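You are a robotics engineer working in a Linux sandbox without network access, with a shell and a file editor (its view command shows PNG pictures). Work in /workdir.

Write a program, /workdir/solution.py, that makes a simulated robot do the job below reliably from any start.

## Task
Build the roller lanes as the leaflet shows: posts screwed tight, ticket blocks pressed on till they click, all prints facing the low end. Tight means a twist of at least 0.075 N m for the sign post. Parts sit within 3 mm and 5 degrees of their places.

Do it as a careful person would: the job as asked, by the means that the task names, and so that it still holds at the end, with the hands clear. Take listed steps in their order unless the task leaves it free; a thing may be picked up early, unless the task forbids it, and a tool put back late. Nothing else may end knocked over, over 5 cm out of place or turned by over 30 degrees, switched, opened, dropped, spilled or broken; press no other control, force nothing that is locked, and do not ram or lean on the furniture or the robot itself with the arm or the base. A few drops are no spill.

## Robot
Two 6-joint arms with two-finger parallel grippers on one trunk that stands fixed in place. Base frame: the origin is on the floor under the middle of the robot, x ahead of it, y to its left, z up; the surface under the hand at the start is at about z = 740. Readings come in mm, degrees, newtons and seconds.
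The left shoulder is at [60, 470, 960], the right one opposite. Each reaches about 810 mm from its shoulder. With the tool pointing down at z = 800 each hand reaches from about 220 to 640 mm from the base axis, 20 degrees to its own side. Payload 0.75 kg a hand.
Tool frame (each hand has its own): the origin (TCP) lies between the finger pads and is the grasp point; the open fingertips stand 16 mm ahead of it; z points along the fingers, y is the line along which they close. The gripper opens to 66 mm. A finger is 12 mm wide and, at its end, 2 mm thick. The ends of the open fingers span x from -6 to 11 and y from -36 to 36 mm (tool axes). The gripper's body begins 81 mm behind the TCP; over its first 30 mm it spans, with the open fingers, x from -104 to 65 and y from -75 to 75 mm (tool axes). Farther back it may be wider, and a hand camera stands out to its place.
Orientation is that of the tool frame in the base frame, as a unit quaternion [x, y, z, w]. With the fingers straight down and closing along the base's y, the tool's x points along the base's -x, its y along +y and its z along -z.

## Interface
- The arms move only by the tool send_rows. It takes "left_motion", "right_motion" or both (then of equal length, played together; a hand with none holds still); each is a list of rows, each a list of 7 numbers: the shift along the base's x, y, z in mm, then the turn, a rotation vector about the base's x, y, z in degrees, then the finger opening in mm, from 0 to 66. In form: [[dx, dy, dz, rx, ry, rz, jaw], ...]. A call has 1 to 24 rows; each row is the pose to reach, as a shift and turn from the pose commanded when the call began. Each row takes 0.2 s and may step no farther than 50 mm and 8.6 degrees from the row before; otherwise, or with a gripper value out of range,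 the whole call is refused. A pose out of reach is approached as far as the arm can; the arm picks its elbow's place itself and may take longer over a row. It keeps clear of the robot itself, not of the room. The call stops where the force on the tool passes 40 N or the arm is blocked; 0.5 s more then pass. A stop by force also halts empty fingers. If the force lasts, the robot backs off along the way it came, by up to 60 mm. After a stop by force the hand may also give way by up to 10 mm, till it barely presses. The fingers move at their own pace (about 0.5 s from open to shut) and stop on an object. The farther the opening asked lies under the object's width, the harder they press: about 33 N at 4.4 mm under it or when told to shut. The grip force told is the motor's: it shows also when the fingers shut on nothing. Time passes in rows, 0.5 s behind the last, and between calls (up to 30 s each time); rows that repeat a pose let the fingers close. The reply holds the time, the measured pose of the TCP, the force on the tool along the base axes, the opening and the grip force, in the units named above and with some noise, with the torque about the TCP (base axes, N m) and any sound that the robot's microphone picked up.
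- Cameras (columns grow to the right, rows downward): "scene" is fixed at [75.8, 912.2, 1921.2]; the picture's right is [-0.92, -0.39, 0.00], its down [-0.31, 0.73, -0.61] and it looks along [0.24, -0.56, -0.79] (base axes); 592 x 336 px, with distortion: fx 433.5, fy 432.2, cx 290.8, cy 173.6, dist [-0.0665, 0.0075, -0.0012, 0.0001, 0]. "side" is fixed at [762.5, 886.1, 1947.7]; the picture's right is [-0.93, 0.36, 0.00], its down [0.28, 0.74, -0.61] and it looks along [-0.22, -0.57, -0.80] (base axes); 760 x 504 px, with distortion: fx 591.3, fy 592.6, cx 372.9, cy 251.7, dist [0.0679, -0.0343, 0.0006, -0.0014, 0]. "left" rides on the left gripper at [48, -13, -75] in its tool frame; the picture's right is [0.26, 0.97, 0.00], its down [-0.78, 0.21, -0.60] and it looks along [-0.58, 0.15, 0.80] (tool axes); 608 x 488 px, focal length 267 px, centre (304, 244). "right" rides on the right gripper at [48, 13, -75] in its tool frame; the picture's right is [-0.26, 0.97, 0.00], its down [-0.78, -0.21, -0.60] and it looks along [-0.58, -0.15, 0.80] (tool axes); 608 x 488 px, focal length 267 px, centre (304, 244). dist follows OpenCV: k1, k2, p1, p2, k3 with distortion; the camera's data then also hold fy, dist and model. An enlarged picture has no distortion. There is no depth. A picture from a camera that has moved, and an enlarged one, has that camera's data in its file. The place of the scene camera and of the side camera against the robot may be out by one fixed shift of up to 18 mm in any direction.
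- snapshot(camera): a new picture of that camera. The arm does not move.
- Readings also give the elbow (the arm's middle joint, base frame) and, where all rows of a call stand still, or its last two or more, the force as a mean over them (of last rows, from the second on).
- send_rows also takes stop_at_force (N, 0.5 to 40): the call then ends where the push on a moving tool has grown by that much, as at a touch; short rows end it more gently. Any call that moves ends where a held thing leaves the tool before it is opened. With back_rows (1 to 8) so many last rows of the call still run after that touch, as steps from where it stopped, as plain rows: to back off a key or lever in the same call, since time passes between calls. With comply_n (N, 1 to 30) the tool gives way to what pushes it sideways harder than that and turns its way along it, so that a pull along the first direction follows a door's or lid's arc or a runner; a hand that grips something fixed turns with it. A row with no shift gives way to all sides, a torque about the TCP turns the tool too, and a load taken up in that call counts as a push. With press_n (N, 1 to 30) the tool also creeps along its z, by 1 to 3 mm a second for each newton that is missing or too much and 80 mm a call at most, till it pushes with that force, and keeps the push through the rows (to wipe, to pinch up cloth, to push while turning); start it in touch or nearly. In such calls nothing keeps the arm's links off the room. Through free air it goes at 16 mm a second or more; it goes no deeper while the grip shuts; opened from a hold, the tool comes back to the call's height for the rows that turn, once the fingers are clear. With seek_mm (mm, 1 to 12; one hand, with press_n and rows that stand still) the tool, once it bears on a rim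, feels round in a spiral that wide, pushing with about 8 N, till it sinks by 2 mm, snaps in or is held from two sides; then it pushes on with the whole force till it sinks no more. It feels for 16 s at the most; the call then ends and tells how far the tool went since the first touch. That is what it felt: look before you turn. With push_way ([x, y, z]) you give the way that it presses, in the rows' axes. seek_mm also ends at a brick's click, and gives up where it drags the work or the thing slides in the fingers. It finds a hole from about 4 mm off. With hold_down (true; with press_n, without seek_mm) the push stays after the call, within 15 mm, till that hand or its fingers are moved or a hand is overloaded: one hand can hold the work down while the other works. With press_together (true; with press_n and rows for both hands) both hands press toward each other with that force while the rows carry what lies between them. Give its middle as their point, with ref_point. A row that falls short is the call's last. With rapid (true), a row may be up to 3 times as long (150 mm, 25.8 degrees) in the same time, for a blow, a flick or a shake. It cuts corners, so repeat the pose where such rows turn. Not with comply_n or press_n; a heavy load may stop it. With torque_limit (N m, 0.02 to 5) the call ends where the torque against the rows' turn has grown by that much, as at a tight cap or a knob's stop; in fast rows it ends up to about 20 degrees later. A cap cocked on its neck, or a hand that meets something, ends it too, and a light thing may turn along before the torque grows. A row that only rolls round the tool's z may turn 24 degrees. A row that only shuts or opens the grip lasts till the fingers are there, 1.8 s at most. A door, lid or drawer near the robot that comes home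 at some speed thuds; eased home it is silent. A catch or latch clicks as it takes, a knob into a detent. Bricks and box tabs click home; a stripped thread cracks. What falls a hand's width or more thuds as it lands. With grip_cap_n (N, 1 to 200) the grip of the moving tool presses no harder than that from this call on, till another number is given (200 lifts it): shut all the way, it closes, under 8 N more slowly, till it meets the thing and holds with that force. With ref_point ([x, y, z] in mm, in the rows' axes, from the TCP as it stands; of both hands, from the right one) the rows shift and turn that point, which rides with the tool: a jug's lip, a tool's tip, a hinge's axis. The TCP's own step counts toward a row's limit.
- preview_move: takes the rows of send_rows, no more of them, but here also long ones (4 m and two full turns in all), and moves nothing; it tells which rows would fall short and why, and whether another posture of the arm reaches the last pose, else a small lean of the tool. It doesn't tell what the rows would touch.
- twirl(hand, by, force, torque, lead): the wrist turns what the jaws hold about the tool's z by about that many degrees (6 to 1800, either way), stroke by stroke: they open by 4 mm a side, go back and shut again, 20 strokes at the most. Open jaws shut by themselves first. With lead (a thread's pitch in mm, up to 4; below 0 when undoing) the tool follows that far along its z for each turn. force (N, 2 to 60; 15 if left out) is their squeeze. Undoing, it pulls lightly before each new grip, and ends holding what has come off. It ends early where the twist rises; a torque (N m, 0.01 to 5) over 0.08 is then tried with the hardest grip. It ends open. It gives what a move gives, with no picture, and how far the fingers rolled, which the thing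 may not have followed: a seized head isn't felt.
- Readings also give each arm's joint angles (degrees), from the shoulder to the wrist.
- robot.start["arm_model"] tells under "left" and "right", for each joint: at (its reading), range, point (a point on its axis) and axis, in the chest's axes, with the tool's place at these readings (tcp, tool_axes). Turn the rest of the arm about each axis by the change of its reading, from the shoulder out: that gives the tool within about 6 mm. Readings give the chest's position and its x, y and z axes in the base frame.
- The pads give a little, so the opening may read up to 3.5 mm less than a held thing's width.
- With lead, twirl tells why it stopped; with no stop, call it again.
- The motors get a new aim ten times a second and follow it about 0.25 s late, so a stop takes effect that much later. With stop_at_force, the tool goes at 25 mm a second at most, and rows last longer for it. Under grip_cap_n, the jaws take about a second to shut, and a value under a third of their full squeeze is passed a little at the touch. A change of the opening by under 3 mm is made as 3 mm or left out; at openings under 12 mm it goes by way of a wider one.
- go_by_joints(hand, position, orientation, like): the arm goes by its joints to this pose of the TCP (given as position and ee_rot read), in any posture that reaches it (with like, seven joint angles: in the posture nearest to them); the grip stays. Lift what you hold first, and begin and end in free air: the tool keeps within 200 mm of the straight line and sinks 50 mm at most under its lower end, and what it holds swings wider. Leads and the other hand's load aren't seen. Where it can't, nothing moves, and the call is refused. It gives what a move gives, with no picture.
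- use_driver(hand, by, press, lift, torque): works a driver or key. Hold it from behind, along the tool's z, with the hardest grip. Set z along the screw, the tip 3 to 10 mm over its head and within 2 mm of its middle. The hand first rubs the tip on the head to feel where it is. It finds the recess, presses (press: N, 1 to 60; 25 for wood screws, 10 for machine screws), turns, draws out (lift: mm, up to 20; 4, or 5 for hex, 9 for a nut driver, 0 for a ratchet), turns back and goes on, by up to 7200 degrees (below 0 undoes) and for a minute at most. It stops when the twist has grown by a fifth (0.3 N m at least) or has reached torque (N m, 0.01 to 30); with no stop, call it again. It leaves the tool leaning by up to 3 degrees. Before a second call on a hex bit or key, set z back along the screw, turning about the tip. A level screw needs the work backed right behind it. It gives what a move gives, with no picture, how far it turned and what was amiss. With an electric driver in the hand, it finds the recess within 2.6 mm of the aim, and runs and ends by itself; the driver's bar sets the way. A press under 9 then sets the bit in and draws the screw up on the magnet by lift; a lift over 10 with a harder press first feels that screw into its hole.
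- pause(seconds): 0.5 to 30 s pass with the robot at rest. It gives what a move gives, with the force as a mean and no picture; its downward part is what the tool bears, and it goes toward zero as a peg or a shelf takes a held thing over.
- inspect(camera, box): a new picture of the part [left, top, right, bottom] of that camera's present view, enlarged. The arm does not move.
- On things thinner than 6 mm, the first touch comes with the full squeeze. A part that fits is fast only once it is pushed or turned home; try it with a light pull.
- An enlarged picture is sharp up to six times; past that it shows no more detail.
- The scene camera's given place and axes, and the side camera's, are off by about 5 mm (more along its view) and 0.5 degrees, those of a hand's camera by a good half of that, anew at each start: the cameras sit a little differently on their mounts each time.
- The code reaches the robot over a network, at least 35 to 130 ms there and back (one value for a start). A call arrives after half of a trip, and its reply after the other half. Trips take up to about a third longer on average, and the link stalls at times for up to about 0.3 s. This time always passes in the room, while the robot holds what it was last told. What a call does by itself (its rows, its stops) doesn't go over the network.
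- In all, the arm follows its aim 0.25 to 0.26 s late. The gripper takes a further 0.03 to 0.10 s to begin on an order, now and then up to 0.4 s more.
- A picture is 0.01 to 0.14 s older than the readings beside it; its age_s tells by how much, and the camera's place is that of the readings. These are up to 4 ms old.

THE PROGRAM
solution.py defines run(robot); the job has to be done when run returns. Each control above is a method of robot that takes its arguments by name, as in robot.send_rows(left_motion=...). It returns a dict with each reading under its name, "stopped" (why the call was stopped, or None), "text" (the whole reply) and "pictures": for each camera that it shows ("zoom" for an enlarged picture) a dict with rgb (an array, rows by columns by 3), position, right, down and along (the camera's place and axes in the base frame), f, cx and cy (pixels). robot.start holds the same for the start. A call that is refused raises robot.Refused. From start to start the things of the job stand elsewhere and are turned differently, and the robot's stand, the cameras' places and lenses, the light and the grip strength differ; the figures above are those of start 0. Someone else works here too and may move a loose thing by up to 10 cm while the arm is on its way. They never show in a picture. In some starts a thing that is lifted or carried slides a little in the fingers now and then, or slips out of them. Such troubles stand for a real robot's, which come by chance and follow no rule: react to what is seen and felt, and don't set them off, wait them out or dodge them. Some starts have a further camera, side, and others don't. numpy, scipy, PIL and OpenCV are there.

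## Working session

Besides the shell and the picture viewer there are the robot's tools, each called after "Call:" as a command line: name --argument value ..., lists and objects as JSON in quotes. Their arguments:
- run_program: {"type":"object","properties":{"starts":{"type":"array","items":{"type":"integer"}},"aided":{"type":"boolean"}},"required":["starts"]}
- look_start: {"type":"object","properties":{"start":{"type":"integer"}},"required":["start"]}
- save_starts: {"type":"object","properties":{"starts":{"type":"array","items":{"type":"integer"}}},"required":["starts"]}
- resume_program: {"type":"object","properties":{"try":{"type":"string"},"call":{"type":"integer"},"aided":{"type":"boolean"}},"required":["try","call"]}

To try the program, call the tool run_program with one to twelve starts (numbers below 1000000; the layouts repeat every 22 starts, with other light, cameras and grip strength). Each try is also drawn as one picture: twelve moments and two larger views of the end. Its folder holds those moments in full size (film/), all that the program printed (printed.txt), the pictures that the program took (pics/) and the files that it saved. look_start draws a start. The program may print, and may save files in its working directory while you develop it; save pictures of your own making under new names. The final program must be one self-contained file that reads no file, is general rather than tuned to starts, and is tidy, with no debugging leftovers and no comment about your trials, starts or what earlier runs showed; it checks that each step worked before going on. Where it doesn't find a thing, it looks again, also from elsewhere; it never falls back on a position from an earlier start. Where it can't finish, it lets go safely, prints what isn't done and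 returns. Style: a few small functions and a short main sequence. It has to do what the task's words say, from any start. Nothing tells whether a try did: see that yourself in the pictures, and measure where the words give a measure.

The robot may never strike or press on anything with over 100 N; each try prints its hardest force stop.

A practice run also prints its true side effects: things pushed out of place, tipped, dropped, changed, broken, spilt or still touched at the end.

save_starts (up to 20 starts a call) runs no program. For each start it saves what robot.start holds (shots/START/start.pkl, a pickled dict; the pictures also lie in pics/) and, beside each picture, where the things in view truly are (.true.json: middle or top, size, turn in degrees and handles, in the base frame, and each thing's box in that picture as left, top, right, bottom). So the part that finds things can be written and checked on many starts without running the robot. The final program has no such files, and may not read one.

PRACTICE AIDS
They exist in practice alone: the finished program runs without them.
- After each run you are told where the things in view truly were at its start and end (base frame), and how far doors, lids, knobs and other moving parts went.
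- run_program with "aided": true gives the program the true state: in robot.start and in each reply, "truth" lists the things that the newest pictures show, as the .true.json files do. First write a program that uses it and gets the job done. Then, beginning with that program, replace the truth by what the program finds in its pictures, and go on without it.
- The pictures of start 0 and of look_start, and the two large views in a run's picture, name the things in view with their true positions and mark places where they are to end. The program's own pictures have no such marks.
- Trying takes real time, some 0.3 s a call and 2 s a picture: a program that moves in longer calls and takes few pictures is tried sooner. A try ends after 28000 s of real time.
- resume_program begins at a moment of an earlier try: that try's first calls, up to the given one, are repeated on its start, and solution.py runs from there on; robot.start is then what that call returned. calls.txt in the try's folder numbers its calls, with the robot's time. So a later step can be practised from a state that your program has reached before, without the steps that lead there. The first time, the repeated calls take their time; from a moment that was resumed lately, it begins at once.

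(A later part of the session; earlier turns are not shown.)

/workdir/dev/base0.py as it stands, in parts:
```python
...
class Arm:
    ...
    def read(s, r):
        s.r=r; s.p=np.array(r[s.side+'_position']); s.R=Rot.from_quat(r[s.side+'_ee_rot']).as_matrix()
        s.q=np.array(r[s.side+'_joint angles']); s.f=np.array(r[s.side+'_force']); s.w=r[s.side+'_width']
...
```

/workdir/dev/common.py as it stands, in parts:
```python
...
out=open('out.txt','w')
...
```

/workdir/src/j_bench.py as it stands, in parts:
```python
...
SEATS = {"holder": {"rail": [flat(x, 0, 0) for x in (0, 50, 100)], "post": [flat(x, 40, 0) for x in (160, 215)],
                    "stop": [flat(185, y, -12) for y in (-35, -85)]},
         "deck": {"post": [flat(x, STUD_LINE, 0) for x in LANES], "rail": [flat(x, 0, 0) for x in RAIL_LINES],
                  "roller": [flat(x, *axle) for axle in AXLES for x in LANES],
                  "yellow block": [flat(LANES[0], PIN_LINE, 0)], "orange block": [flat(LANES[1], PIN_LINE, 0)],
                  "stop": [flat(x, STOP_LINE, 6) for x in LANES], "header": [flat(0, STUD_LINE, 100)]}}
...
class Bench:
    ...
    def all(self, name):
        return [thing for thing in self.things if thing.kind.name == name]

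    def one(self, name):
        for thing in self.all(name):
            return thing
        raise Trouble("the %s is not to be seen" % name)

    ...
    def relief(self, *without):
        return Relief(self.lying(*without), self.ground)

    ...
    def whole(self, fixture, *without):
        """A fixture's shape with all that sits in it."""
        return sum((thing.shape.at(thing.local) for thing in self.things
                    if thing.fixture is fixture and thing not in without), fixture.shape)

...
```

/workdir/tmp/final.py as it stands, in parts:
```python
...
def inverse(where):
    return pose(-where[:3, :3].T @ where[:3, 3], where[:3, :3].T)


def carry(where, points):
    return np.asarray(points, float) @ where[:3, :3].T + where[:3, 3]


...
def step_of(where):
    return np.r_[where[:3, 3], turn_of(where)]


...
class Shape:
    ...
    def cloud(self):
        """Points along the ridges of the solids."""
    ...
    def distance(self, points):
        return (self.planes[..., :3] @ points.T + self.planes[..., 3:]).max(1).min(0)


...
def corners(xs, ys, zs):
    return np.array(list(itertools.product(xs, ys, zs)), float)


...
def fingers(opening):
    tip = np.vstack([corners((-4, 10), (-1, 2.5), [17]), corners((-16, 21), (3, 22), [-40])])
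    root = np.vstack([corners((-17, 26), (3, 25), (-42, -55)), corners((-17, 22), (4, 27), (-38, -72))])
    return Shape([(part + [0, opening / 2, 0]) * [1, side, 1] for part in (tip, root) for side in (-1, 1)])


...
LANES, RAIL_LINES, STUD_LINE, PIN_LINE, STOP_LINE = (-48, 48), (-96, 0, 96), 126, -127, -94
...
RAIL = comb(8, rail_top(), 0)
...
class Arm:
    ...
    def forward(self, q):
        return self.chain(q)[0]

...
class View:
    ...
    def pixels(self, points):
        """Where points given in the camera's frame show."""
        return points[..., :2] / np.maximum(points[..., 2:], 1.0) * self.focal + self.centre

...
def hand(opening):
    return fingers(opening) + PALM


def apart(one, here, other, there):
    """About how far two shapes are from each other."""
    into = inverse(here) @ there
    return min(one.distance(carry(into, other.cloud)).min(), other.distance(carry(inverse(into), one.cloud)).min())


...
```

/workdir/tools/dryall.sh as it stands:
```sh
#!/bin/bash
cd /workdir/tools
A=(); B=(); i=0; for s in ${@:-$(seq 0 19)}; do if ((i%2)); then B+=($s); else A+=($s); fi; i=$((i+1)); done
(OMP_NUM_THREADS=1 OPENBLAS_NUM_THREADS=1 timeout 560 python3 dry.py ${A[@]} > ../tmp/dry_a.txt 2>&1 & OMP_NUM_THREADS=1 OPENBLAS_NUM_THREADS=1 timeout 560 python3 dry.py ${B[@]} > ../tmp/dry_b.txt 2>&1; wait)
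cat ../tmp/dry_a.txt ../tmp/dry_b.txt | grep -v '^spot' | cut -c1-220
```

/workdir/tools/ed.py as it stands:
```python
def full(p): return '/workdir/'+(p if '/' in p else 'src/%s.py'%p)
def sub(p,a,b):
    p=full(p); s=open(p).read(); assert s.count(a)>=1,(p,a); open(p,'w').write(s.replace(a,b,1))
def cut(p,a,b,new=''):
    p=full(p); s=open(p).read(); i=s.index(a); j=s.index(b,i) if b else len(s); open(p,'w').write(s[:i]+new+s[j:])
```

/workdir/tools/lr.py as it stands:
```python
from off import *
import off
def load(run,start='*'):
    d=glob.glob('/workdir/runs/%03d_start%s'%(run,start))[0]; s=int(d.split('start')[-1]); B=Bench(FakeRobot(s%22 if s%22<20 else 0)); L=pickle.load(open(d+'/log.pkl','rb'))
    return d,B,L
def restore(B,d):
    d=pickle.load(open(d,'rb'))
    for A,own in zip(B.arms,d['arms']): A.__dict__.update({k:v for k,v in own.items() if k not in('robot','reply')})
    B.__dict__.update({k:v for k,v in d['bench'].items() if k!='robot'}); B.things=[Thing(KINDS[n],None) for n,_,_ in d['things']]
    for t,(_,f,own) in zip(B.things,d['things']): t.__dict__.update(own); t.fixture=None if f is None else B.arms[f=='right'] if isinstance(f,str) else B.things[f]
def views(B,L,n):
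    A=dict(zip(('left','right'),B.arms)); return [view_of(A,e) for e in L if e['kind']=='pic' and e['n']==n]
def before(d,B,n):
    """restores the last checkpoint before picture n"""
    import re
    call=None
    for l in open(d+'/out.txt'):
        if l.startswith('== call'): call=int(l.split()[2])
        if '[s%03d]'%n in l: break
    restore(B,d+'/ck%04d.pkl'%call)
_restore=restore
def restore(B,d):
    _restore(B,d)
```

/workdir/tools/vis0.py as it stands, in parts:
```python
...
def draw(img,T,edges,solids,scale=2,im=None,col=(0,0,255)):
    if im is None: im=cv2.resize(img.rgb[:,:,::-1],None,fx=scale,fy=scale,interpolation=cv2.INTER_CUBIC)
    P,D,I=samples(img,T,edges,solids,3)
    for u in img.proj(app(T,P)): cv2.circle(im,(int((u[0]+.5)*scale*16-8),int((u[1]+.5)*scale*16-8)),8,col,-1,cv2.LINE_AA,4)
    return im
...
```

View /workdir/runs/043_start106/film.png

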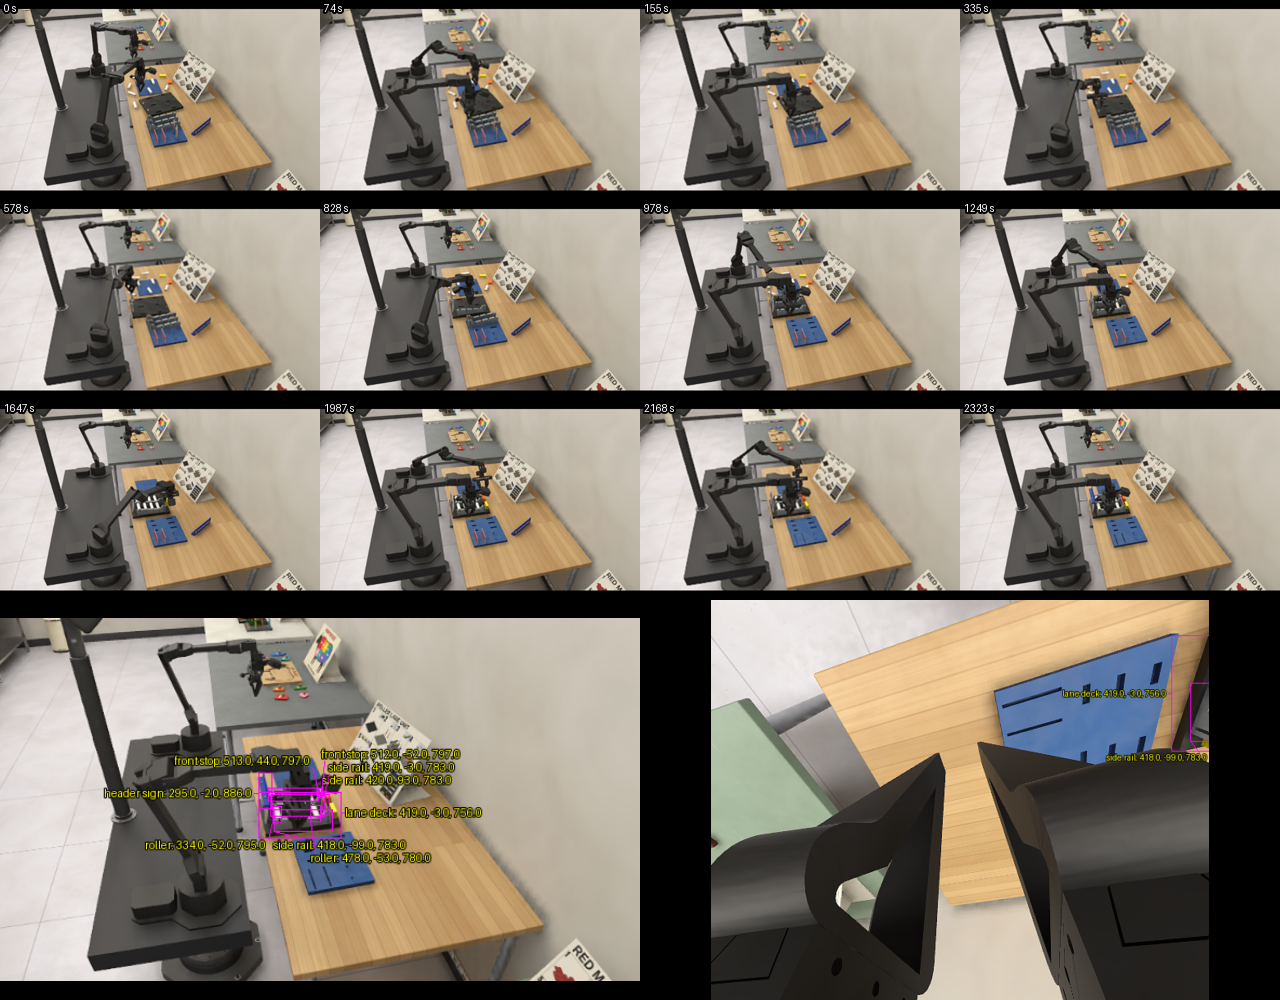

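```bash
cd /workdir; sed -n 440,538p runs/043_start106/out.txt | grep -v "\[s[0-9]*\]" | cut -c1-170 | head -60; echo ......; sed -n 470,500p runs/043_start95/out.txt | cut -c1-200
```

```text
  marks [ 2.  0. -2.  0.]
plan yellow block [634.86 453.18 746.22] 6.1 left [0 0] [17.45 15.27 16.   89.75 -7.85 -7.85]
  part yellow block 0.95 87 [-0.79  3.73  0.94 -0.3  -0.09  1.74]
  at grip [-0.99  0.42  0.19]
  shut F [-7.8 -0.7  1.9] M [0.05, 0.2, -0.03] w 31.0 27.8  
  lifted F [ 2.5  0.4 -4. ] M [0.01, -0.16, 0.0] w 31.0 28.0  
hand over inf 3.023643660769884 [330.    15.   985.   111.34  40.52 -65.95] [-14.09   0.    30.66 177.27  -0.    31.26]
  held yellow block 1.00 93 [-0.93 -0.64 -3.1  -0.07  2.04 -0.4 ]
  part yellow block 1.00 94 [-1.02 -2.7   0.02  0.66  0.65 -1.11]
  at grip [-0.35  0.15 -0.2 ]
  shut F [4.1 2.2 4.9] M [-0.2, 0.02, 0.17] w 16.8 28.2  
  has it F [4.1 2.2 4.9] M [-0.2, 0.02, 0.17] w 16.8 28.2  
insert right 1.5
  held yellow block 0.87 303 [ 0.53  0.53  0.73 -1.11 -3.34 -0.84]
  fixture deck 1 0.76 282 [ 0.69  0.7   1.73  0.55 -0.1   0.73]
  over [0.31 0.15 0.35] [-0.17  0.03 -0.2 ]
    stage 11.0 [ 0.48 -0.92 -2.91] [4.5 1.4 2.4]
    stage 4.0 [ 1.2  -0.3  -2.84] [-6.3 -4.1  4.1]
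    stage -3.0 [-0.33 -0.31 -9.46] [-5.9 -6.9  9.6]
  lowered [-0.93 -0.24 -6.03] F [ 9.9  4.1 13.6] M [-0.49, 0.24, 0.0] w 16.8 28.2  
insert right 1.3
  held yellow block 0.83 292 [ 0.01  0.53 -0.02 -0.96 -0.08 -0.8 ]
  fixture deck 1 0.76 319 [-0.38 -0.21  1.97  0.49 -0.08  0.06]
  over [-1.   -0.91 -2.53] [-0.17  0.09  0.08]
    stage 11.0 [ 0.73 -0.22 -0.61] [-4.5 -4.   2.3]
    stage 4.0 [-0.59 -1.55 -4.3 ] [4.1 2.8 3.3]
    stage -3.0 [-0.9  -1.62 -9.55] [ 2.2 -0.7  7.9]
  lowered [-1.04 -1.71 -6.39] F [14.5  8.1 15. ] M [0.03, 0.11, 0.13] w 16.8 28.3  
insert right 1.3
  held yellow block 0.83 289 [-0.19  0.9   0.16 -0.57  0.68 -1.15]
  fixture deck 1 0.78 317 [ 0.24  0.26  1.73  0.51 -0.08 -0.03]
  over [-0.22  0.15 -0.33] [ 0.09 -0.02  0.16]
    stage 11.0 [0.68 0.76 1.05] [-0.9 -1.   2.5]
    stage 4.0 [-0.23 -0.05 -2.67] [-0.9 -1.1  4.6]
    stage -3.0 [-2.01 -1.94 -9.82] [5.4 1.3 9.5]
  lowered [-2.04 -1.86 -6.75] F [-10.8  -6.8  12.6] M [0.17, -0.24, -0.03] w 16.8 27.7  
insert right 1.3
  held yellow block 0.84 294 [ 0.16  0.55 -0.12 -0.86 -0.55 -0.74]
  fixture deck 1 0.76 312 [-0.04 -0.11  1.66  0.54 -0.05  0.06]
  over [-0.05 -0.14  1.17] [ 0.16  0.04 -0.13]
    stage 11.0 [1.25 0.6  1.19] [-8.1 -7.1  2.7]
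    stage 4.0 [-0.84 -1.4  -2.32] [5.7 3.4 3. ]
    stage -3.0 [-1.12 -1.76 -9.04] [ 5.   0.9 11.9]
  lowered [-1.22 -1.58 -5.88] F [13.8  9.1 14.3] M [-0.53, 0.61, 0.04] w 16.8 28.3  
insert right 1.3
  held yellow block 0.84 293 [-0.15  0.92  0.11 -0.49  0.56 -1.12]
  fixture deck 1 0.75 307 [-0.38  0.01  1.22  0.49  0.07 -0.07]
  over [ 0.19 -0.26  0.63] [ 0.15 -0.   -0.12]
    stage 11.0 [ 0.52  0.01 -0.16] [-6.8 -5.2  1.9]
    stage 4.0 [-0.71 -0.74 -2.14] [1.2 0.4 3.9]
    stage -3.0 [-2.23 -0.76 -8.68] [ 9.4  3.5 12.9]
  lowered [-1.81 -0.39 -5.28] F [-2.2 -1.2 11.8] M [-0.36, 0.28, -0.02] w 16.8 27.7  
insert right 1.2
  held yellow block 0.84 293 [ 0.21  0.55 -0.17 -0.82 -0.81 -0.72]
  fixture deck 1 0.75 298 [ 0.29  0.13  1.76  0.51 -0.07 -0.02]
  over [1.67 0.63 1.93] [ 0.11 -0.09  0.07]
    stage 11.0 [2.7  0.99 1.28] [-10.7  -8.    2. ]
    stage 4.0 [ 1.09 -0.47 -2.25] [-2.6 -3.4  3.2]
    stage -3.0 [ 0.31 -0.43 -8.77] [-19.4 -14.2  10.2]
  lowered [ 0.59 -0.06 -5.23] F [-7.3 -5.4 15. ] M [-0.19, 0.22, -0.04] w 16.8 28.0  
......
  marks [ 2.  0. -2.  0.]
plan orange block [620.13 208.75 746.09] 4.5 left [0 0] [-24.11  13.48  16.    89.    15.69  15.69]
  part orange block 0.96 85 [-0.18  4.36  2.13  0.02  0.12 -0.31]
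    [s097]
  at grip [ 0.85 -0.77  1.53]
  shut F [-7.6  4.3  2.8] M [0.05, 0.18, 0.08] w 30.8 33.1  
  lifted F [ 5.3 -5.2 -6.2] M [-0.08, -0.21, -0.09] w 30.8 33.3  
hand over inf 1.137690537925928 [330.    15.   985.   148.02  26.1  -30.46] [ 11.5   0.   32.    0.  180.    0. ]
  held orange block 1.00 109 [ 1.2  -0.45 -0.07 -0.04  0.46  1.39]
    [s098]
  part orange block 1.00 94 [-0.37 -1.1   0.82 -1.02  0.21 -0.06]
    [s099]
  at grip [-0.78 -0.3  -0.04]
  shut F [-7.5 -6.9  0.7] M [0.16, 0.03, 0.03] w 16.8 33.2  
  has it F [-7.5 -6.9  0.7] M [0.16, 0.03, 0.03] w 16.8 33.2  
insert right 0.2
  held orange block 0.81 253 [ 1.27  0.85 -1.5   1.02  0.73 -0.05]
    [s100]
TROUBLE no free way for the right hand [('build', 2194), ('install', 1906), ('insert', 1724), ('sight_fixture', 1509), ('wider_view', 1499), ('go', 1342), ('travel', 1260)]
    [s101]
    [s102]
  CENSUS 16 []
  held orange block 0.79 87 [-2.43  0.11  2.73 -0.01  0.53  0.16]
    [s103]
  over [ 0.17 -0.47  1.09] [ 0.1  -0.03  0.1 ]
    stage 2.5 [ 0.11 -0.86  0.68] [ 1.6 -1.   3.3]
    stage -3.0 [-0.37 -0.77 -2.73] [-1.6  0.1  9.3]
  lowered [-0.37 -0.77  0.27] F [-1.6  0.1  9.3] M [-0.17, 0.47, -0.05] w 16.8 33.4  
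  locate deck [0.92]
  locate mat [1.14]
  locate holder [1.09]
```

```bash
cd /workdir; sed -n 455,475p runs/043_start106/out.txt | grep -n "\[s"; cd tools; cat > t104.py <<'E'
from lr import *
d,B,L=load(43,106)
n0=int(sys.argv[1])
before(d,B,n0)
deck=B.one('deck'); A=B.arms[1]; on=False
rel=B.relief()
for e in L:
    if e['kind']=='show' and e['n']==n0: on=True; D=e['places'][0]
    if e['kind']=='show' and e['n']==n0+1: on=False
    if on and e['kind']=='take' and e['side']=='right':
        T=A.forward(e['read']+A.offsets); r=e['r']
        gaps={t.kind.name+str(t.local[:2,3]):round(float(apart(hand(17),T,t.shape,D@t.local)),1) for t in B.things if t.fixture is deck}
        g=sorted(gaps.items(),key=lambda k:k[1])[:2]
        print(e['call'],step_of(inverse(D)@T).round(1),r['right_force'],r['right_width'],g)
v=views(B,L,n0+1)[0]
rail=[t for t in B.all('rail') if t.local[0,3]<-50][0]
P=carry(inverse(v.tool)@D@rail.local,RAIL.cloud); k=fingers(17).distance(P).argmin(); print('nearest rail point in tool',P[k],RAIL.cloud[k])
im=draw(v,[(B.whole(deck),D)],scale=2,gamma=.7)
for s in fingers(17).solids:
    cv2.polylines(im,[cv2.convexHull(((v.pixels(carry(inverse(v.arm.lens),s))+.5)*2).astype(np.int32))],True,(0,255,0),1)
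cv2.imwrite('../tmp/m.jpg',im)
E
n=$(sed -n 455,475p ../runs/043_start106/out.txt | grep -A1 "fixture deck" | grep -o "s[0-9][0-9][0-9]" | head -1 | tr -d s); python3 t104.py $((10#$n))
```

```text
4:    [s092]
6:    [s093]
12:    [s094]
15:    [s095]
17:    [s096]
831 [ -61.9 -126.7   61.7 -175.7    1.   -35.7] [16.8, 11.6, -0.5] 16.8 [('rail[-96.  -0.]', 10.7), ('rail[0. 0.]', 31.4)]
832 [ -59.1 -126.    51.6 -175.4    1.3  -35.4] [4.8, 3.2, 3.2] 16.8 [('rail[-96.  -0.]', 8.3), ('rail[0. 0.]', 25.9)]
833 [ -62.7 -124.9   45.3 -174.9    1.3  -35.8] [7.7, 5.1, 1.6] 16.8 [('rail[-96.  -0.]', 4.9), ('rail[0. 0.]', 25.4)]
834 [ -62.6 -126.    48.4 -175.1    0.7  -35.8] [0.5, 0.1, 1.9] 16.8 [('rail[-96.  -0.]', 6.2), ('rail[0. 0.]', 25.9)]
835 [ -61.5 -125.8   44.7 -175.3    0.7  -35.9] [4.5, 1.4, 2.4] 16.8 [('rail[-96.  -0.]', 5.0), ('rail[0. 0.]', 25.5)]
836 [ -62.1 -125.3   37.6 -175.1    0.7  -35.6] [-6.3, -4.1, 4.1] 16.8 [('rail[-96.  -0.]', 3.1), ('rail[0. 0.]', 23.5)]
837 [ -62.2 -126.7   37.2 -175.1    1.   -36.1] [-5.9, -6.9, 9.6] 16.8 [('rail[-96.  -0.]', 2.9), ('rail[0. 0.]', 22.3)]
838 [ -62.4 -127.2   36.7 -175.1    1.6  -36.3] [9.9, 4.1, 13.6] 16.8 [('rail[-96.  -0.]', 2.9), ('rail[0. 0.]', 21.4)]
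nearest rail point in tool [-16.57 -24.82 -27.02] [   8.  -102.5   55.5]
```

View /workdir/tmp/m.jpg

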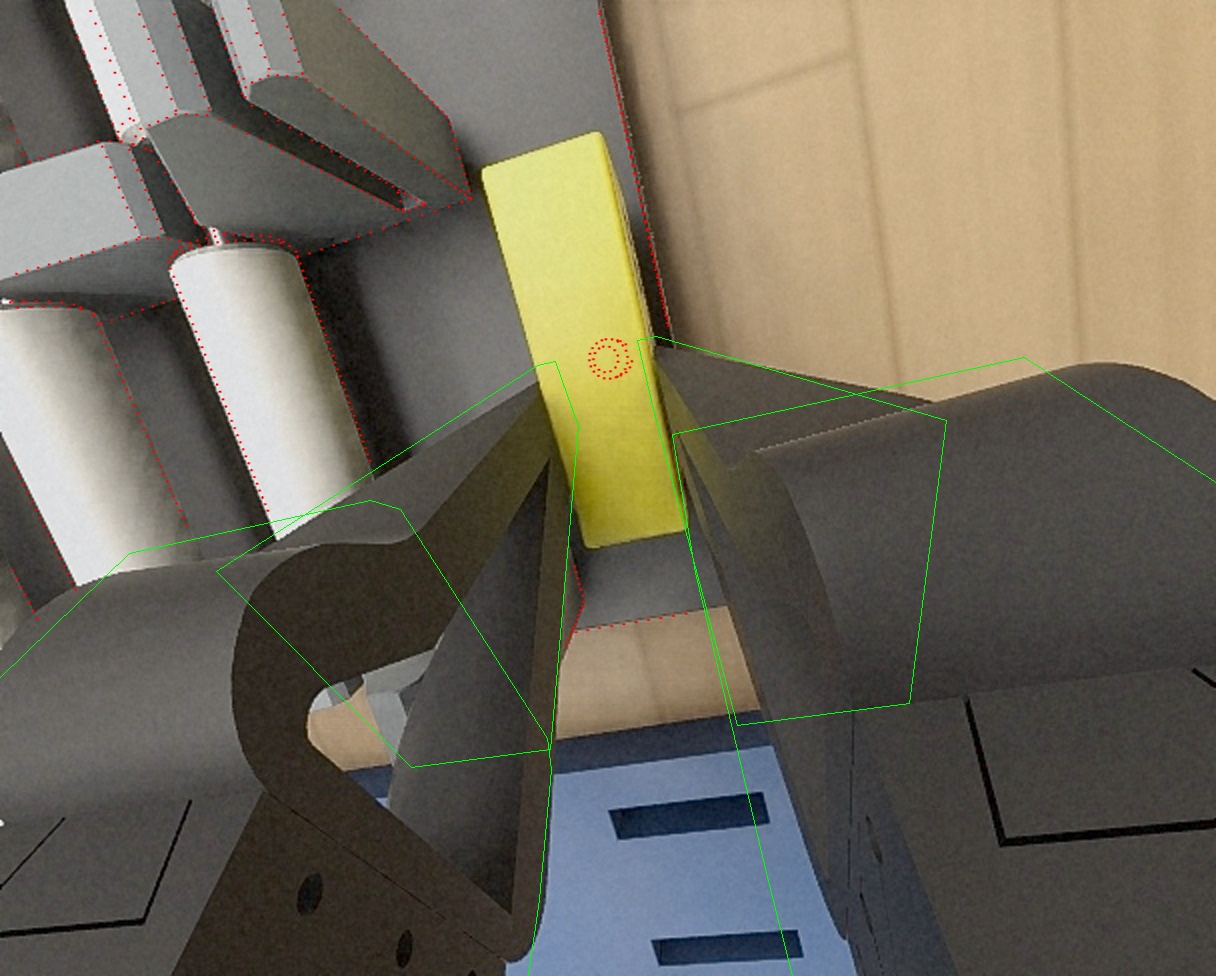

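```bash
cd /workdir/tools; cat > t107.py <<'E'
"""least model clearance between fingers and rails at the bottom of insertions"""
from lr import *
import re
rails=np.vstack([RAIL.cloud+[x,0,0] for x in RAIL_LINES])
for d in sorted(glob.glob('/workdir/runs/0[34]*_start*')):
    run,start=re.search(r'(\d+)_start(\d+)',d).groups()
    if int(run)<37: continue
    d,B,L=load(int(run),start); restore(B,sorted(glob.glob(d+'/ck*.pkl'))[-1]); A=dict(zip(('left','right'),B.arms))
    txt=open(d+'/out.txt').read()
    for m in re.finditer(r'insert (\w+) \S+\n(?:  challenged.*\n)*  held (\D+) \d.*\n.*\n  fixture deck.*\n    \[s(\d+)\]\n  over.*\n(?:    .*\n)+  lowered \[(.*?)\](.*)',txt):
        side,name,n,miss=m[1],m[2],int(m[3]),np.array(m[4].split(),float)
        if name in('post','rail','header'): continue
        i=[k for k,e in enumerate(L) if e['kind']=='show' and e['n']==n][0]; D=L[i]['places'][0]; T=[]
        for e in L[i+1:]:
            if e['kind'] in('show','pic'): break
            if e['kind']=='take' and e['side']==side and e['r'][side+'_grasp_force']>10: T.append((A[side].forward(e['read']+A[side].offsets),e['r'][side+'_width']))
        if not T: continue
        t,w=min(T,key=lambda x:x[0][2,3]); P=carry(inverse(t)@D,rails); g=fingers(round(w)).distance(P); k=g.argmin()
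        if g[k]<5.5: print('%.1f'%g[k],run,start,n,name,side,'pt',(P[k]-[0,np.sign(P[k,1])*w/2,0]).round(1),'left %.1f'%-miss[2],flush=True)
E
timeout 550 python3 t107.py | sort -n | head -70
```

```text
1.0 040 74 107 orange block right pt [-13.1 -14.7 -21.1] left 9.0
1.2 037 62 100 yellow block right pt [ 21.   17.1 -33.4] left -1.2
1.3 037 84 107 orange block left pt [ 20.7 -16.5 -31.5] left -1.8
1.4 043 106 121 yellow block right pt [ 27.4  20.2 -43.8] left -0.7
1.5 039 70 95 orange block right pt [-14.3  16.2 -25. ] left 0.1
2.1 041 77 102 orange block right pt [ 21.2  18.3 -30.2] left 0.6
2.3 042 83 88 yellow block right pt [ 22.8 -16.  -35.7] left 0.4
2.4 037 63 92 yellow block left pt [-15.2 -15.  -24.8] left 0.9
2.6 040 74 110 orange block right pt [-14.2 -14.4 -19. ] left 9.7
2.8 039 70 86 yellow block right pt [-15.3  14.9 -23.1] left 4.6
2.8 042 83 96 orange block right pt [ 20.3 -15.5 -21.7] left 0.6
2.9 042 85 100 yellow block left pt [-15.7 -18.1 -24.8] left 1.4
3.1 039 68 60 roller left pt [ 22.7 -22.4 -32.4] left 0.4
3.1 042 106 117 yellow block right pt [ 29.1  20.7 -43.2] left -1.5
3.2 037 84 96 yellow block right pt [-16.8 -15.7 -28.3] left 2.4
3.2 043 106 102 yellow block right pt [-16.5 -16.8 -27.1] left 5.9
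3.2 043 106 108 yellow block right pt [-16.6 -17.3 -27.5] left 5.2
3.2 043 106 93 yellow block right pt [-16.6 -16.4 -27. ] left 6.0
3.3 039 67 52 roller left pt [-20.3  26.6 -36.6] left 4.9
3.4 042 85 78 roller left pt [ 22.6  19.7 -30.3] left 0.5
3.4 042 88 112 orange block right pt [-15.8 -16.7 -22.9] left 0.1
3.4 042 89 53 roller left pt [-19.   26.1 -34.6] left 6.0
3.4 042 92 84 yellow block right pt [-16.3  17.4 -25.2] left -0.1
3.5 040 73 125 orange block right pt [-15.3  17.9 -19.7] left 8.1
3.5 042 106 88 yellow block right pt [-16.7 -15.7 -26.3] left 7.0
3.5 043 95 93 yellow block right pt [ 20.8  19.1 -20.6] left -0.7
3.6 039 115 101 orange block left pt [-20.6  28.7 -35.9] left 6.2
3.6 043 106 105 yellow block right pt [-17.  -14.7 -27.6] left 5.3
3.6 043 96 107 orange block right pt [-15.  -17.4 -18. ] left 9.3
3.7 039 67 63 roller left pt [-19.5  24.8 -34.3] left 1.2
3.7 043 98 96 yellow block right pt [-17.2  16.1 -28. ] left 7.5
3.9 042 106 127 orange block left pt [-20.9  13.9 -43. ] left -0.4
3.9 043 98 107 yellow block right pt [-17.7  14.1 -29.2] left 7.0
4.0 042 106 100 yellow block right pt [-17.4 -17.6 -27.6] left 7.1
4.0 043 106 137 orange block left pt [-21.   13.4 -46.1] left 0.2
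4.0 043 106 96 yellow block right pt [-17.5 -16.2 -27.6] left 6.4
4.1 037 62 110 orange block left pt [-21.1  14.6 -41.5] left -1.1
4.1 039 69 50 roller left pt [-20.9  30.8 -36.8] left 0.7
4.1 043 96 98 yellow block right pt [ 22.6 -21.  -26.8] left -1.5
4.1 043 98 99 yellow block right pt [-18.1  19.2 -29.8] left 6.8
4.2 037 71 117 yellow block right pt [-20.3 -16.8 -33.8] left 1.9
4.3 043 94 41 roller left pt [ 23.7 -22.3 -31.4] left 1.0
4.4 039 115 108 orange block left pt [ 25.7 -29.1 -35.5] left -0.5
4.4 041 72 37 roller left pt [ 22.4 -22.8 -29.4] left 1.0
4.4 043 96 110 orange block right pt [-15.8 -18.3 -17.4] left 8.5
4.5 037 71 64 roller left pt [ 22.8 -19.2 -25.6] left 1.4
4.5 042 106 93 yellow block right pt [-17.9 -15.3 -27. ] left 7.1
4.9 042 85 65 roller right pt [-14.1 -10.5  -7.4] left 0.9
5.0 040 74 97 yellow block right pt [ 22.6 -20.  -22.3] left -0.3
5.0 041 81 46 roller right pt [-21.4  31.7 -34.7] left 0.6
5.1 041 81 93 yellow block right pt [ 22.4 -19.1 -20.6] left -0.4
5.2 043 97 102 orange block right pt [ 23.2 -19.1 -23.9] left 0.4
5.2 043 98 104 yellow block right pt [-19.4  20.  -30.7] left 6.6
5.4 037 63 59 roller left pt [-19.7  21.7 -31.2] left 0.9
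5.4 043 95 76 roller left pt [-22.4  32.2 -36.5] left 1.2
5.5 037 63 101 orange block right pt [ 23.5 -18.1 -24.2] left -0.3
5.5 042 106 103 yellow block right pt [-19.1 -16.6 -28.4] left 6.8
5.5 042 85 108 orange block right pt [ 23.3 -19.3 -22.8] left -0.1
```

```bash
cd /workdir/tools; cat > t108.py <<'E'
"""block insertions: tool pose at the bottom against the seat"""
from lr import *
import re
for d in sorted(glob.glob('/workdir/runs/0[34]*_start*')):
    run,start=re.search(r'(\d+)_start(\d+)',d).groups()
    if int(run)<37: continue
    d,B,L=load(int(run),start); restore(B,sorted(glob.glob(d+'/ck*.pkl'))[-1]); A=dict(zip(('left','right'),B.arms))
    txt=open(d+'/out.txt').read()
    for m in re.finditer(r'insert (\w+) \S+\n(?:  challenged.*\n)*  held (\D+) (\d.*)\n.*\n  fixture deck (.*)\n    \[s(\d+)\]\n  over.*\n(?:    .*\n)+  lowered \[(.*?)\](.*)',txt):
        side,name,n,miss=m[1],m[2],int(m[5]),np.array(m[6].split(),float)
        if 'block' not in name: continue
        i=[k for k,e in enumerate(L) if e['kind']=='show' and e['n']==n][0]; D=L[i]['places'][0]; T=[]
        for e in L[i+1:]:
            if e['kind'] in('show','pic'): break
            if e['kind']=='take' and e['side']==side and e['r'][side+'_grasp_force']>10 and e['r'][side+'_force'][2]<6: T.append(A[side].forward(e['read']+A[side].offsets))
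        t=min(T,key=lambda x:x[2,3]); S=inverse(t)@D@SEATS['deck'][name][0]
        pitch=np.degrees(np.arctan2(S[0,2],-S[2,2])); roll=np.degrees(np.arcsin(S[1,2])); yaw=np.degrees(np.arcsin(S[1,0]))*np.sign(S[0,0]); off=carry(inverse(S),(2.5,0,8))
        print('%5.1f'%-miss[2],run,start,n,name[0],side[0],'pitch %.0f roll %.1f yaw %.1f'%(pitch,roll,yaw),'pad at',(off*[np.sign(S[0,0]),1,1]).round(),'miss',carry(inverse(t),t[:3,3]+miss*[1,1,0])[:2].round(1),'held',m[3][:8],'fix',m[4][:10],flush=True)
E
timeout 550 python3 t108.py | sort -n > ../tmp/bl.txt; wc -l ../tmp/bl.txt; awk '$1>2.2' ../tmp/bl.txt; echo; awk '$1<=2.2' ../tmp/bl.txt | sort -k8 -n | cut -c1-85 | awk 'NR%2'
```

```text
105 ../tmp/bl.txt
  2.4 037 84 96 y r pitch 22 roll -1.6 yaw -0.5 pad at [-9.  1. 30.] miss [-0.4  0.2] held 0.82 291 fix 1 0.75 293
  2.4 039 66 143 o r pitch 9 roll 0.3 yaw -0.1 pad at [-11.   1.  33.] miss [-0.6  0.5] held 0.86 302 fix 1 0.68 414
  2.5 040 93 115 y r pitch 33 roll 0.8 yaw -0.2 pad at [26. -0. 26.] miss [-3.6 -1. ] held 0.98 56  fix 1 0.79 478
  2.7 041 82 107 y r pitch 1 roll 0.6 yaw -0.4 pad at [18.  0. 26.] miss [-1.  1.] held 0.76 194 fix 1 0.68 303
  4.6 039 70 86 y r pitch 19 roll -0.3 yaw 1.7 pad at [-14.   0.  32.] miss [ 0.3 -0.5] held 0.83 212 fix 1 0.73 175
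  4.9 043 97 93 y r pitch 15 roll 2.0 yaw -0.5 pad at [-12.   0.  32.] miss [-2.2 -0.9] held 0.87 231 fix 1 0.61 166
  5.2 043 106 108 y r pitch 23 roll -1.1 yaw -0.3 pad at [-8. -0. 31.] miss [-0.1  0.6] held 0.84 293 fix 1 0.75 298
  5.3 043 106 105 y r pitch 22 roll -0.7 yaw -0.6 pad at [-8.  2. 31.] miss [-0.4 -1.8] held 0.84 293 fix 1 0.75 307
  5.9 043 106 102 y r pitch 23 roll -0.9 yaw -0.2 pad at [-9. -0. 31.] miss [-1.5 -1.2] held 0.84 294 fix 1 0.76 312
  6.0 043 106 93 y r pitch 23 roll -1.4 yaw -0.2 pad at [-9.  2. 31.] miss [-0.2 -0.9] held 0.87 303 fix 1 0.76 282
  6.1 043 98 114 y r pitch 22 roll -1.8 yaw 0.2 pad at [ 3. -4. 32.] miss [-3.5  1.2] held 0.90 165 fix 1 0.80 275
  6.2 039 115 101 o l pitch 30 roll -1.5 yaw -0.2 pad at [ 1.  0. 30.] miss [-2.   0.4] held 0.99 266 fix 1 0.80 449
  6.4 043 106 96 y r pitch 23 roll -0.8 yaw -0.3 pad at [-8.  0. 33.] miss [-1.6 -1. ] held 0.83 292 fix 1 0.76 319
  6.6 043 98 104 y r pitch 22 roll -0.5 yaw -0.0 pad at [-6. -1. 29.] miss [-3.2  1.1] held 0.81 224 fix 1 0.77 252
  6.8 042 106 103 y r pitch 23 roll -0.7 yaw -0.2 pad at [-6. -0. 31.] miss [-1.4 -0.9] held 0.84 291 fix 1 0.86 370
  6.8 043 106 99 y r pitch 22 roll -1.1 yaw -1.0 pad at [-7.  1. 31.] miss [-1.8 -2. ] held 0.83 289 fix 1 0.78 317
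  6.8 043 98 99 y r pitch 22 roll 0.0 yaw -0.2 pad at [-8.  0. 30.] miss [-3.  -0.1] held 0.85 234 fix 1 0.81 228
  7.0 042 106 88 y r pitch 23 roll -1.3 yaw -0.5 pad at [-9.  1. 31.] miss [-1.1 -1.3] held 0.84 290 fix 1 0.79 322
  7.0 043 98 107 y r pitch 23 roll -0.2 yaw 0.0 pad at [-8.  2. 30.] miss [-2.1  0.5] held 0.84 232 fix 1 0.79 244
  7.1 042 106 100 y r pitch 24 roll -1.1 yaw -0.3 pad at [-8. -1. 31.] miss [-2.8  0.2] held 0.83 290 fix 1 0.83 341
  7.1 042 106 93 y r pitch 23 roll -1.4 yaw -0.3 pad at [-7.  2. 31.] miss [-1.7  0.4] held 0.83 292 fix 1 0.83 332
  7.2 043 106 111 y r pitch 23 roll -0.5 yaw -0.9 pad at [-5.  0. 32.] miss [-2. -2.] held 0.81 283 fix 1 0.77 313
  7.5 043 98 96 y r pitch 22 roll 0.1 yaw 0.2 pad at [-9.  0. 31.] miss [-0.8  0.6] held 0.75 207 fix 1 0.80 233
  8.0 037 57 82 y r pitch -1 roll -1.6 yaw 0.8 pad at [17.  0. 32.] miss [ 1.4 -0.6] held 0.86 137 fix 1 0.75 348
  8.1 040 73 125 o r pitch -1 roll 2.6 yaw -0.7 pad at [-21.  -1.  33.] miss [ 0.3 -0.6] held 0.92 261 fix 2 0.59 424
  8.5 043 96 110 o r pitch -2 roll 1.4 yaw 0.6 pad at [-21.   1.  32.] miss [2.4 0.6] held 0.94 367 fix 1 0.69 333
  8.9 043 96 113 o r pitch -8 roll 1.3 yaw 0.9 pad at [-19.   1.  39.] miss [ 2.1 -0.8] held 0.90 368 fix 1 0.72 354
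  9.0 040 74 107 o r pitch 2 roll 2.3 yaw -0.3 pad at [-21.  -1.  32.] miss [2.1 0.2] held 0.92 353 fix 1 0.76 406
  9.2 039 66 140 o r pitch 8 roll 0.7 yaw 0.6 pad at [-14.  -1.  40.] miss [-0.1  0.1] held 0.87 306 fix 1 0.73 465
  9.3 043 96 107 o r pitch 0 roll 1.7 yaw 0.3 pad at [-21.   1.  32.] miss [1.8 1.1] held 0.93 368 fix 1 0.70 355
  9.5 037 78 114 y l pitch -4 roll -2.8 yaw -1.5 pad at [-3. -1. 26.] miss [ 0.4 -0.3] held 0.68 193 fix 1 0.79 192
  9.7 040 74 110 o r pitch -4 roll 2.1 yaw 0.1 pad at [-23.   0.  34.] miss [3.1 0.7] held 0.94 351 fix 1 0.77 355

  0.4 042 83 88 y r pitch -31 roll -0.9 yaw -1.1 pad at [-0.  1. 28.] miss [1.2 0.9] 
 -0.3 039 115 90 y r pitch -29 roll -0.1 yaw -0.7 pad at [-12.   0.  32.] miss [ 0.6 
 -0.7 043 106 121 y r pitch -21 roll 0.3 yaw 0.3 pad at [-2. -0. 16.] miss [ 1.5 -0.5
 -1.5 042 106 117 y r pitch -20 roll 0.8 yaw 0.7 pad at [-3. -1. 16.] miss [ 1.2 -0.3
  0.6 041 77 102 o r pitch -19 roll -0.6 yaw 0.3 pad at [10.  1. 26.] miss [ 0.6 -0.8
 -0.5 041 72 80 y r pitch -14 roll 0.3 yaw -0.3 pad at [12.  1. 30.] miss [1.  0.7] h
  0.9 039 66 131 y r pitch -10 roll 0.6 yaw 0.8 pad at [ 8.  1. 26.] miss [ 0.5 -0.8]
 -0.4 037 58 92 y r pitch -8 roll 1.3 yaw 0.9 pad at [ 6.  1. 21.] miss [0.8 0.6] hel
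 -0.7 043 95 93 y r pitch -4 roll 0.5 yaw 0.9 pad at [20.  1. 28.] miss [ 0.  -1.3] h
  0.1 043 90 89 y r pitch -2 roll -1.3 yaw -1.7 pad at [17.  0. 24.] miss [0.8 0.3] h
 -0.3 040 74 97 y r pitch -1 roll -0.3 yaw -1.4 pad at [19.  0. 26.] miss [-0.1  1.2]
 -0.8 041 80 97 o r pitch -1 roll -0.6 yaw -1.2 pad at [-9.  1. 24.] miss [-0.2  0.3]
 -1.5 043 96 98 y r pitch -1 roll -1.6 yaw -1.7 pad at [18.  0. 20.] miss [-0.2  0.7]
  0.1 037 57 93 o r pitch 0 roll -0.2 yaw 0.3 pad at [18.  1. 20.] miss [0.3 1.1] hel
  0.3 041 82 116 o r pitch -0 roll 0.4 yaw 0.2 pad at [15.  2. 24.] miss [ 0.8 -1. ] 
  0.4 043 97 102 o r pitch -0 roll -0.1 yaw -1.0 pad at [19.  1. 24.] miss [-1.   0.8
 -0.2 037 57 85 y r pitch 0 roll -1.2 yaw 0.1 pad at [19.  1. 22.] miss [0.7 0.6] hel
 -0.3 041 72 89 o r pitch 0 roll 1.1 yaw -1.4 pad at [-17.   1.  24.] miss [-0.4 -0.9
 -0.4 037 58 105 o r pitch -0 roll -0.5 yaw 0.3 pad at [-19.   1.  24.] miss [0.4 0.6
 -0.5 041 74 99 o r pitch -0 roll 1.0 yaw -0.1 pad at [ 8.  2. 22.] miss [ 0.7 -1.4] 
  0.1 042 92 92 o r pitch 1 roll -0.3 yaw 0.1 pad at [17.  2. 22.] miss [0.4 0.9] hel
 -0.1 040 69 114 o r pitch 1 roll 0.2 yaw -0.6 pad at [18.  1. 25.] miss [0.9 0.7] he
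 -0.2 041 81 101 o r pitch 1 roll 0.1 yaw -0.6 pad at [ 8.  1. 22.] miss [0.4 0.9] he
 -0.4 039 67 85 y r pitch 1 roll 0.4 yaw 0.8 pad at [ 0.  1. 19.] miss [-0.4  0. ] he
 -0.5 039 68 108 o r pitch 1 roll -1.1 yaw 1.1 pad at [-18.   1.  24.] miss [-0.2  0.
 -1.1 041 74 90 y r pitch 1 roll 0.4 yaw -1.2 pad at [18.  0. 24.] miss [-0.2  0.9] h
 -2.7 043 94 84 y r pitch 1 roll -0.9 yaw 0.9 pad at [18.  1. 22.] miss [-0.4  0.7] h
  0.2 040 76 136 o r pitch 6 roll 0.3 yaw 1.9 pad at [19.  1. 24.] miss [-1.7 -1. ] h
 -0.7 040 75 108 y r pitch 7 roll 1.2 yaw 0.1 pad at [-11.   1.  30.] miss [-1.3 -1.3
 -1.2 042 100 114 o r pitch 8 roll 0.3 yaw 0.7 pad at [19.  1. 23.] miss [ 0.1 -0.8] 
  0.1 042 88 112 o r pitch 15 roll -0.9 yaw 2.1 pad at [-13.   1.  30.] miss [0.1 0.5
  1.4 042 85 100 y l pitch 17 roll 0.9 yaw 0.0 pad at [-13.   1.  30.] miss [1.4 0.8]
  0.9 037 63 92 y l pitch 18 roll 0.4 yaw -0.7 pad at [-13.   1.  30.] miss [0.5 0.5]
  1.9 037 71 117 y r pitch 19 roll -1.0 yaw 0.3 pad at [-4. -1. 27.] miss [-2.8 -0.4]
 -0.7 039 67 95 o r pitch 21 roll 0.7 yaw -0.3 pad at [17. -0. 24.] miss [-0.1 -0.6] 
 -0.4 042 106 127 o l pitch 24 roll 0.3 yaw 2.1 pad at [ 1.  1. 21.] miss [-0.6 -0.3]
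 -1.9 041 93 105 o l pitch 33 roll 0.0 yaw 0.1 pad at [18.  0. 23.] miss [-0.5 -0.5] 
```

```bash
cd /workdir/tools; timeout 280 ./dryall.sh > ../tmp/dry_old.txt; cat > e1.py <<'E'
from ed import *
sub('c_parts','''    root = np.vstack([corners((-17, 26), (3, 25), (-42, -55)), corners((-17, 22), (4, 27), (-38, -72))])
''','''    root = np.vstack([corners((-19, 16), (4, 15), [-17]), corners((-21, 22), (4, 27), [-38]),
                      corners((-17, 26), (3, 25), (-42, -55)), corners((-17, 22), (4, 27), [-72])])
''')
E
python3 e1.py; timeout 280 ./dryall.sh > ../tmp/dry_new.txt; sort -n -s -k1,1 ../tmp/dry_old.txt ../tmp/dry_new.txt
```

```text
0 OK 636 4134 106 5  r0.4 r0.4 h9.5n p5.5 p4.5 r5.8 r2.8 r0.8 r1.5 r0.7 r0.9 r2.1 r0.8 r0.6 r0.4 r1.8 y3.8 o4.0 s1.3 s0.6 h5.4 28s
1 OK 571 3620 96 6  y3.0 p0.3 p0.3 r0.4 r0.3 r0.4 r0.9 r3.9 r4.6 r2.7 r4.4 r2.0 r4.6 r2.9 y5.8 o6.0n s0.5 s0.7 h1.8 29s
2 OK 526 3120 95 2  p1.8 p0.8 r2.5 r0.4 r0.3 r1.4 r4.3 r0.9 r2.7 r0.6 r3.0 r1.6 r4.1n y3.6 o4.9 s0.4 s0.4 h1.7 21s
3 OK 581 3605 105 2  h1.9 p2.7 p1.1 r3.9 r0.6 r0.4 r1.3 r4.5 r0.8 r2.6 r0.6 r2.0 r1.3 r2.4 y3.8 o3.8 s0.6 s0.5 h3.0 25s
4 OK 538 3448 94 6  p2.5 p5.6 r0.5 r3.2 r4.9 r1.2 r1.0 r1.0 r0.5 r1.6 r1.4 r1.6 r1.6 y4.7 o3.6 s0.5 s1.3 h11.1 20s
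5 OK 602 3843 99 4  r0.4 p0.5 p0.3 r5.3 r0.9 r0.5 r0.9 r0.7 r0.6 r1.2 r0.5 r1.2 r2.0 r2.2 y7.4 o8.9 s3.8 s1.1 h0.5 23s
6 OK 527 3333 95 4  h7.3n p1.8 p4.0 r0.4 r0.8 r4.7 r4.5 r1.2 r2.5 r0.8 r2.2 r0.7 r2.3 r2.3 y3.7 o3.9 s0.4 s0.6 h6.2 22s
7 OK 516 3213 91 2  r5.4n p0.9 p1.8 r0.4 r0.5 r1.9 r1.0 r1.3 r2.6 r0.8 r2.6 r1.1 r2.0 r0.5 y5.8 o4.0 s0.5 s0.6 h2.1 16s
8 OK 561 3486 96 5  p0.9 p1.7 r0.3 r0.4 r1.5 r4.7 r1.2 r2.6 r1.2 r1.7 r0.7 r2.6 r1.9 y3.6 o4.0 s0.3 s0.5 h8.9 27s
9 OK 604 3845 102 4  r0.5 y4.7n h8.9n p1.9 p5.6 r0.4 r1.7 r4.9 r1.2 r1.1 r0.7 r0.4 r0.6 r0.4 r1.7 r1.5 y3.9 o3.7 s0.4 s1.0 h5.0 23s
10 OK 647 3864 114 5  r1.4 r0.5 y3.6n p3.2 p5.6 r0.7 r4.3 r4.8 r1.3 r1.1 r0.9 r0.6 r0.6 r0.4 r1.5 r1.4 y4.9 o3.7 s0.6 s1.9 h6.7n 33s
11 OK 660 4328 111 6  r0.4 p5.5 p5.5 r5.4 r2.9 r1.1 r1.2 r0.7 r1.0 r1.4 r1.1 r0.6 r1.4 r2.1 y3.8 o5.0 s2.4 s0.7 h5.5 27s
12 OK 688 4128 115 4  y1.9n r1.2 o3.7n r5.4n h6.9n p4.6 p5.6 r0.7 r3.3 r5.6 r1.3 r1.0 r1.1 r0.7 r0.7 r0.5 r1.6 r1.4 y0.5 o3.6 s0.6 s1.9 h5.5 26s
13 OK 492 3024 86 3  p1.6 p0.5 r2.4 r0.5 r0.4 r1.3 r4.8 r0.9 r3.5 r0.7 r1.7 r1.7 r3.6 y3.7 o3.6 s0.5 s0.5 h3.0 21s
14 OK 524 3390 94 3  h4.1n p4.1 p1.6 r4.7 r1.4 r0.5 r1.5 r4.1n r1.1 r2.9 r1.6 r2.2 r1.5 r1.9 y4.0 o4.1 s0.9 s0.5 h4.0 15s
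15 OK 558 3460 98 5  p0.7 p1.6 r0.4 r0.5 r1.1 r2.4 r2.1 r4.7 r1.3 r4.7 r0.9 r4.5 r2.5n y4.7n o4.9 s0.4 s0.5 h1.9 23s
16 OK 668 4103 114 3  o1.2n r0.4 r4.5n p1.9 p4.6 r0.4 r0.9 r4.6 r1.7 r1.1 r1.2 r0.6 r0.9 r1.5 r1.7 r3.6n y5.5 o3.5 s0.4 s0.7 h6.4 22s
17 OK 600 3906 102 6  o5.2 h4.5n p5.6 p4.2 r5.2 r5.4 r1.1 r1.0 r1.1 r0.5 r0.6 r0.6 r0.5 r1.4 r3.8 y8.8 o3.7 s3.3 s0.9 h5.6 22s
18 OK 600 3695 103 5  r0.4 p0.3 p0.5 r0.4 r0.7 r5.9 r1.2 r0.6 r1.1 r0.5 r1.9 r1.4 r2.1 r2.4 y7.2 o8.9 s1.4 s7.0 h2.6 20s
19 OK 636 4136 103 7  o5.0 r4.3 y9.1 p1.1 p2.2 r0.4 r0.4 r0.9 r2.6 r5.1 r4.7 r4.8 r4.7 r4.6n r4.5 r3.7 y4.7 o3.6 s0.3 s0.4 h5.8n 35s
```

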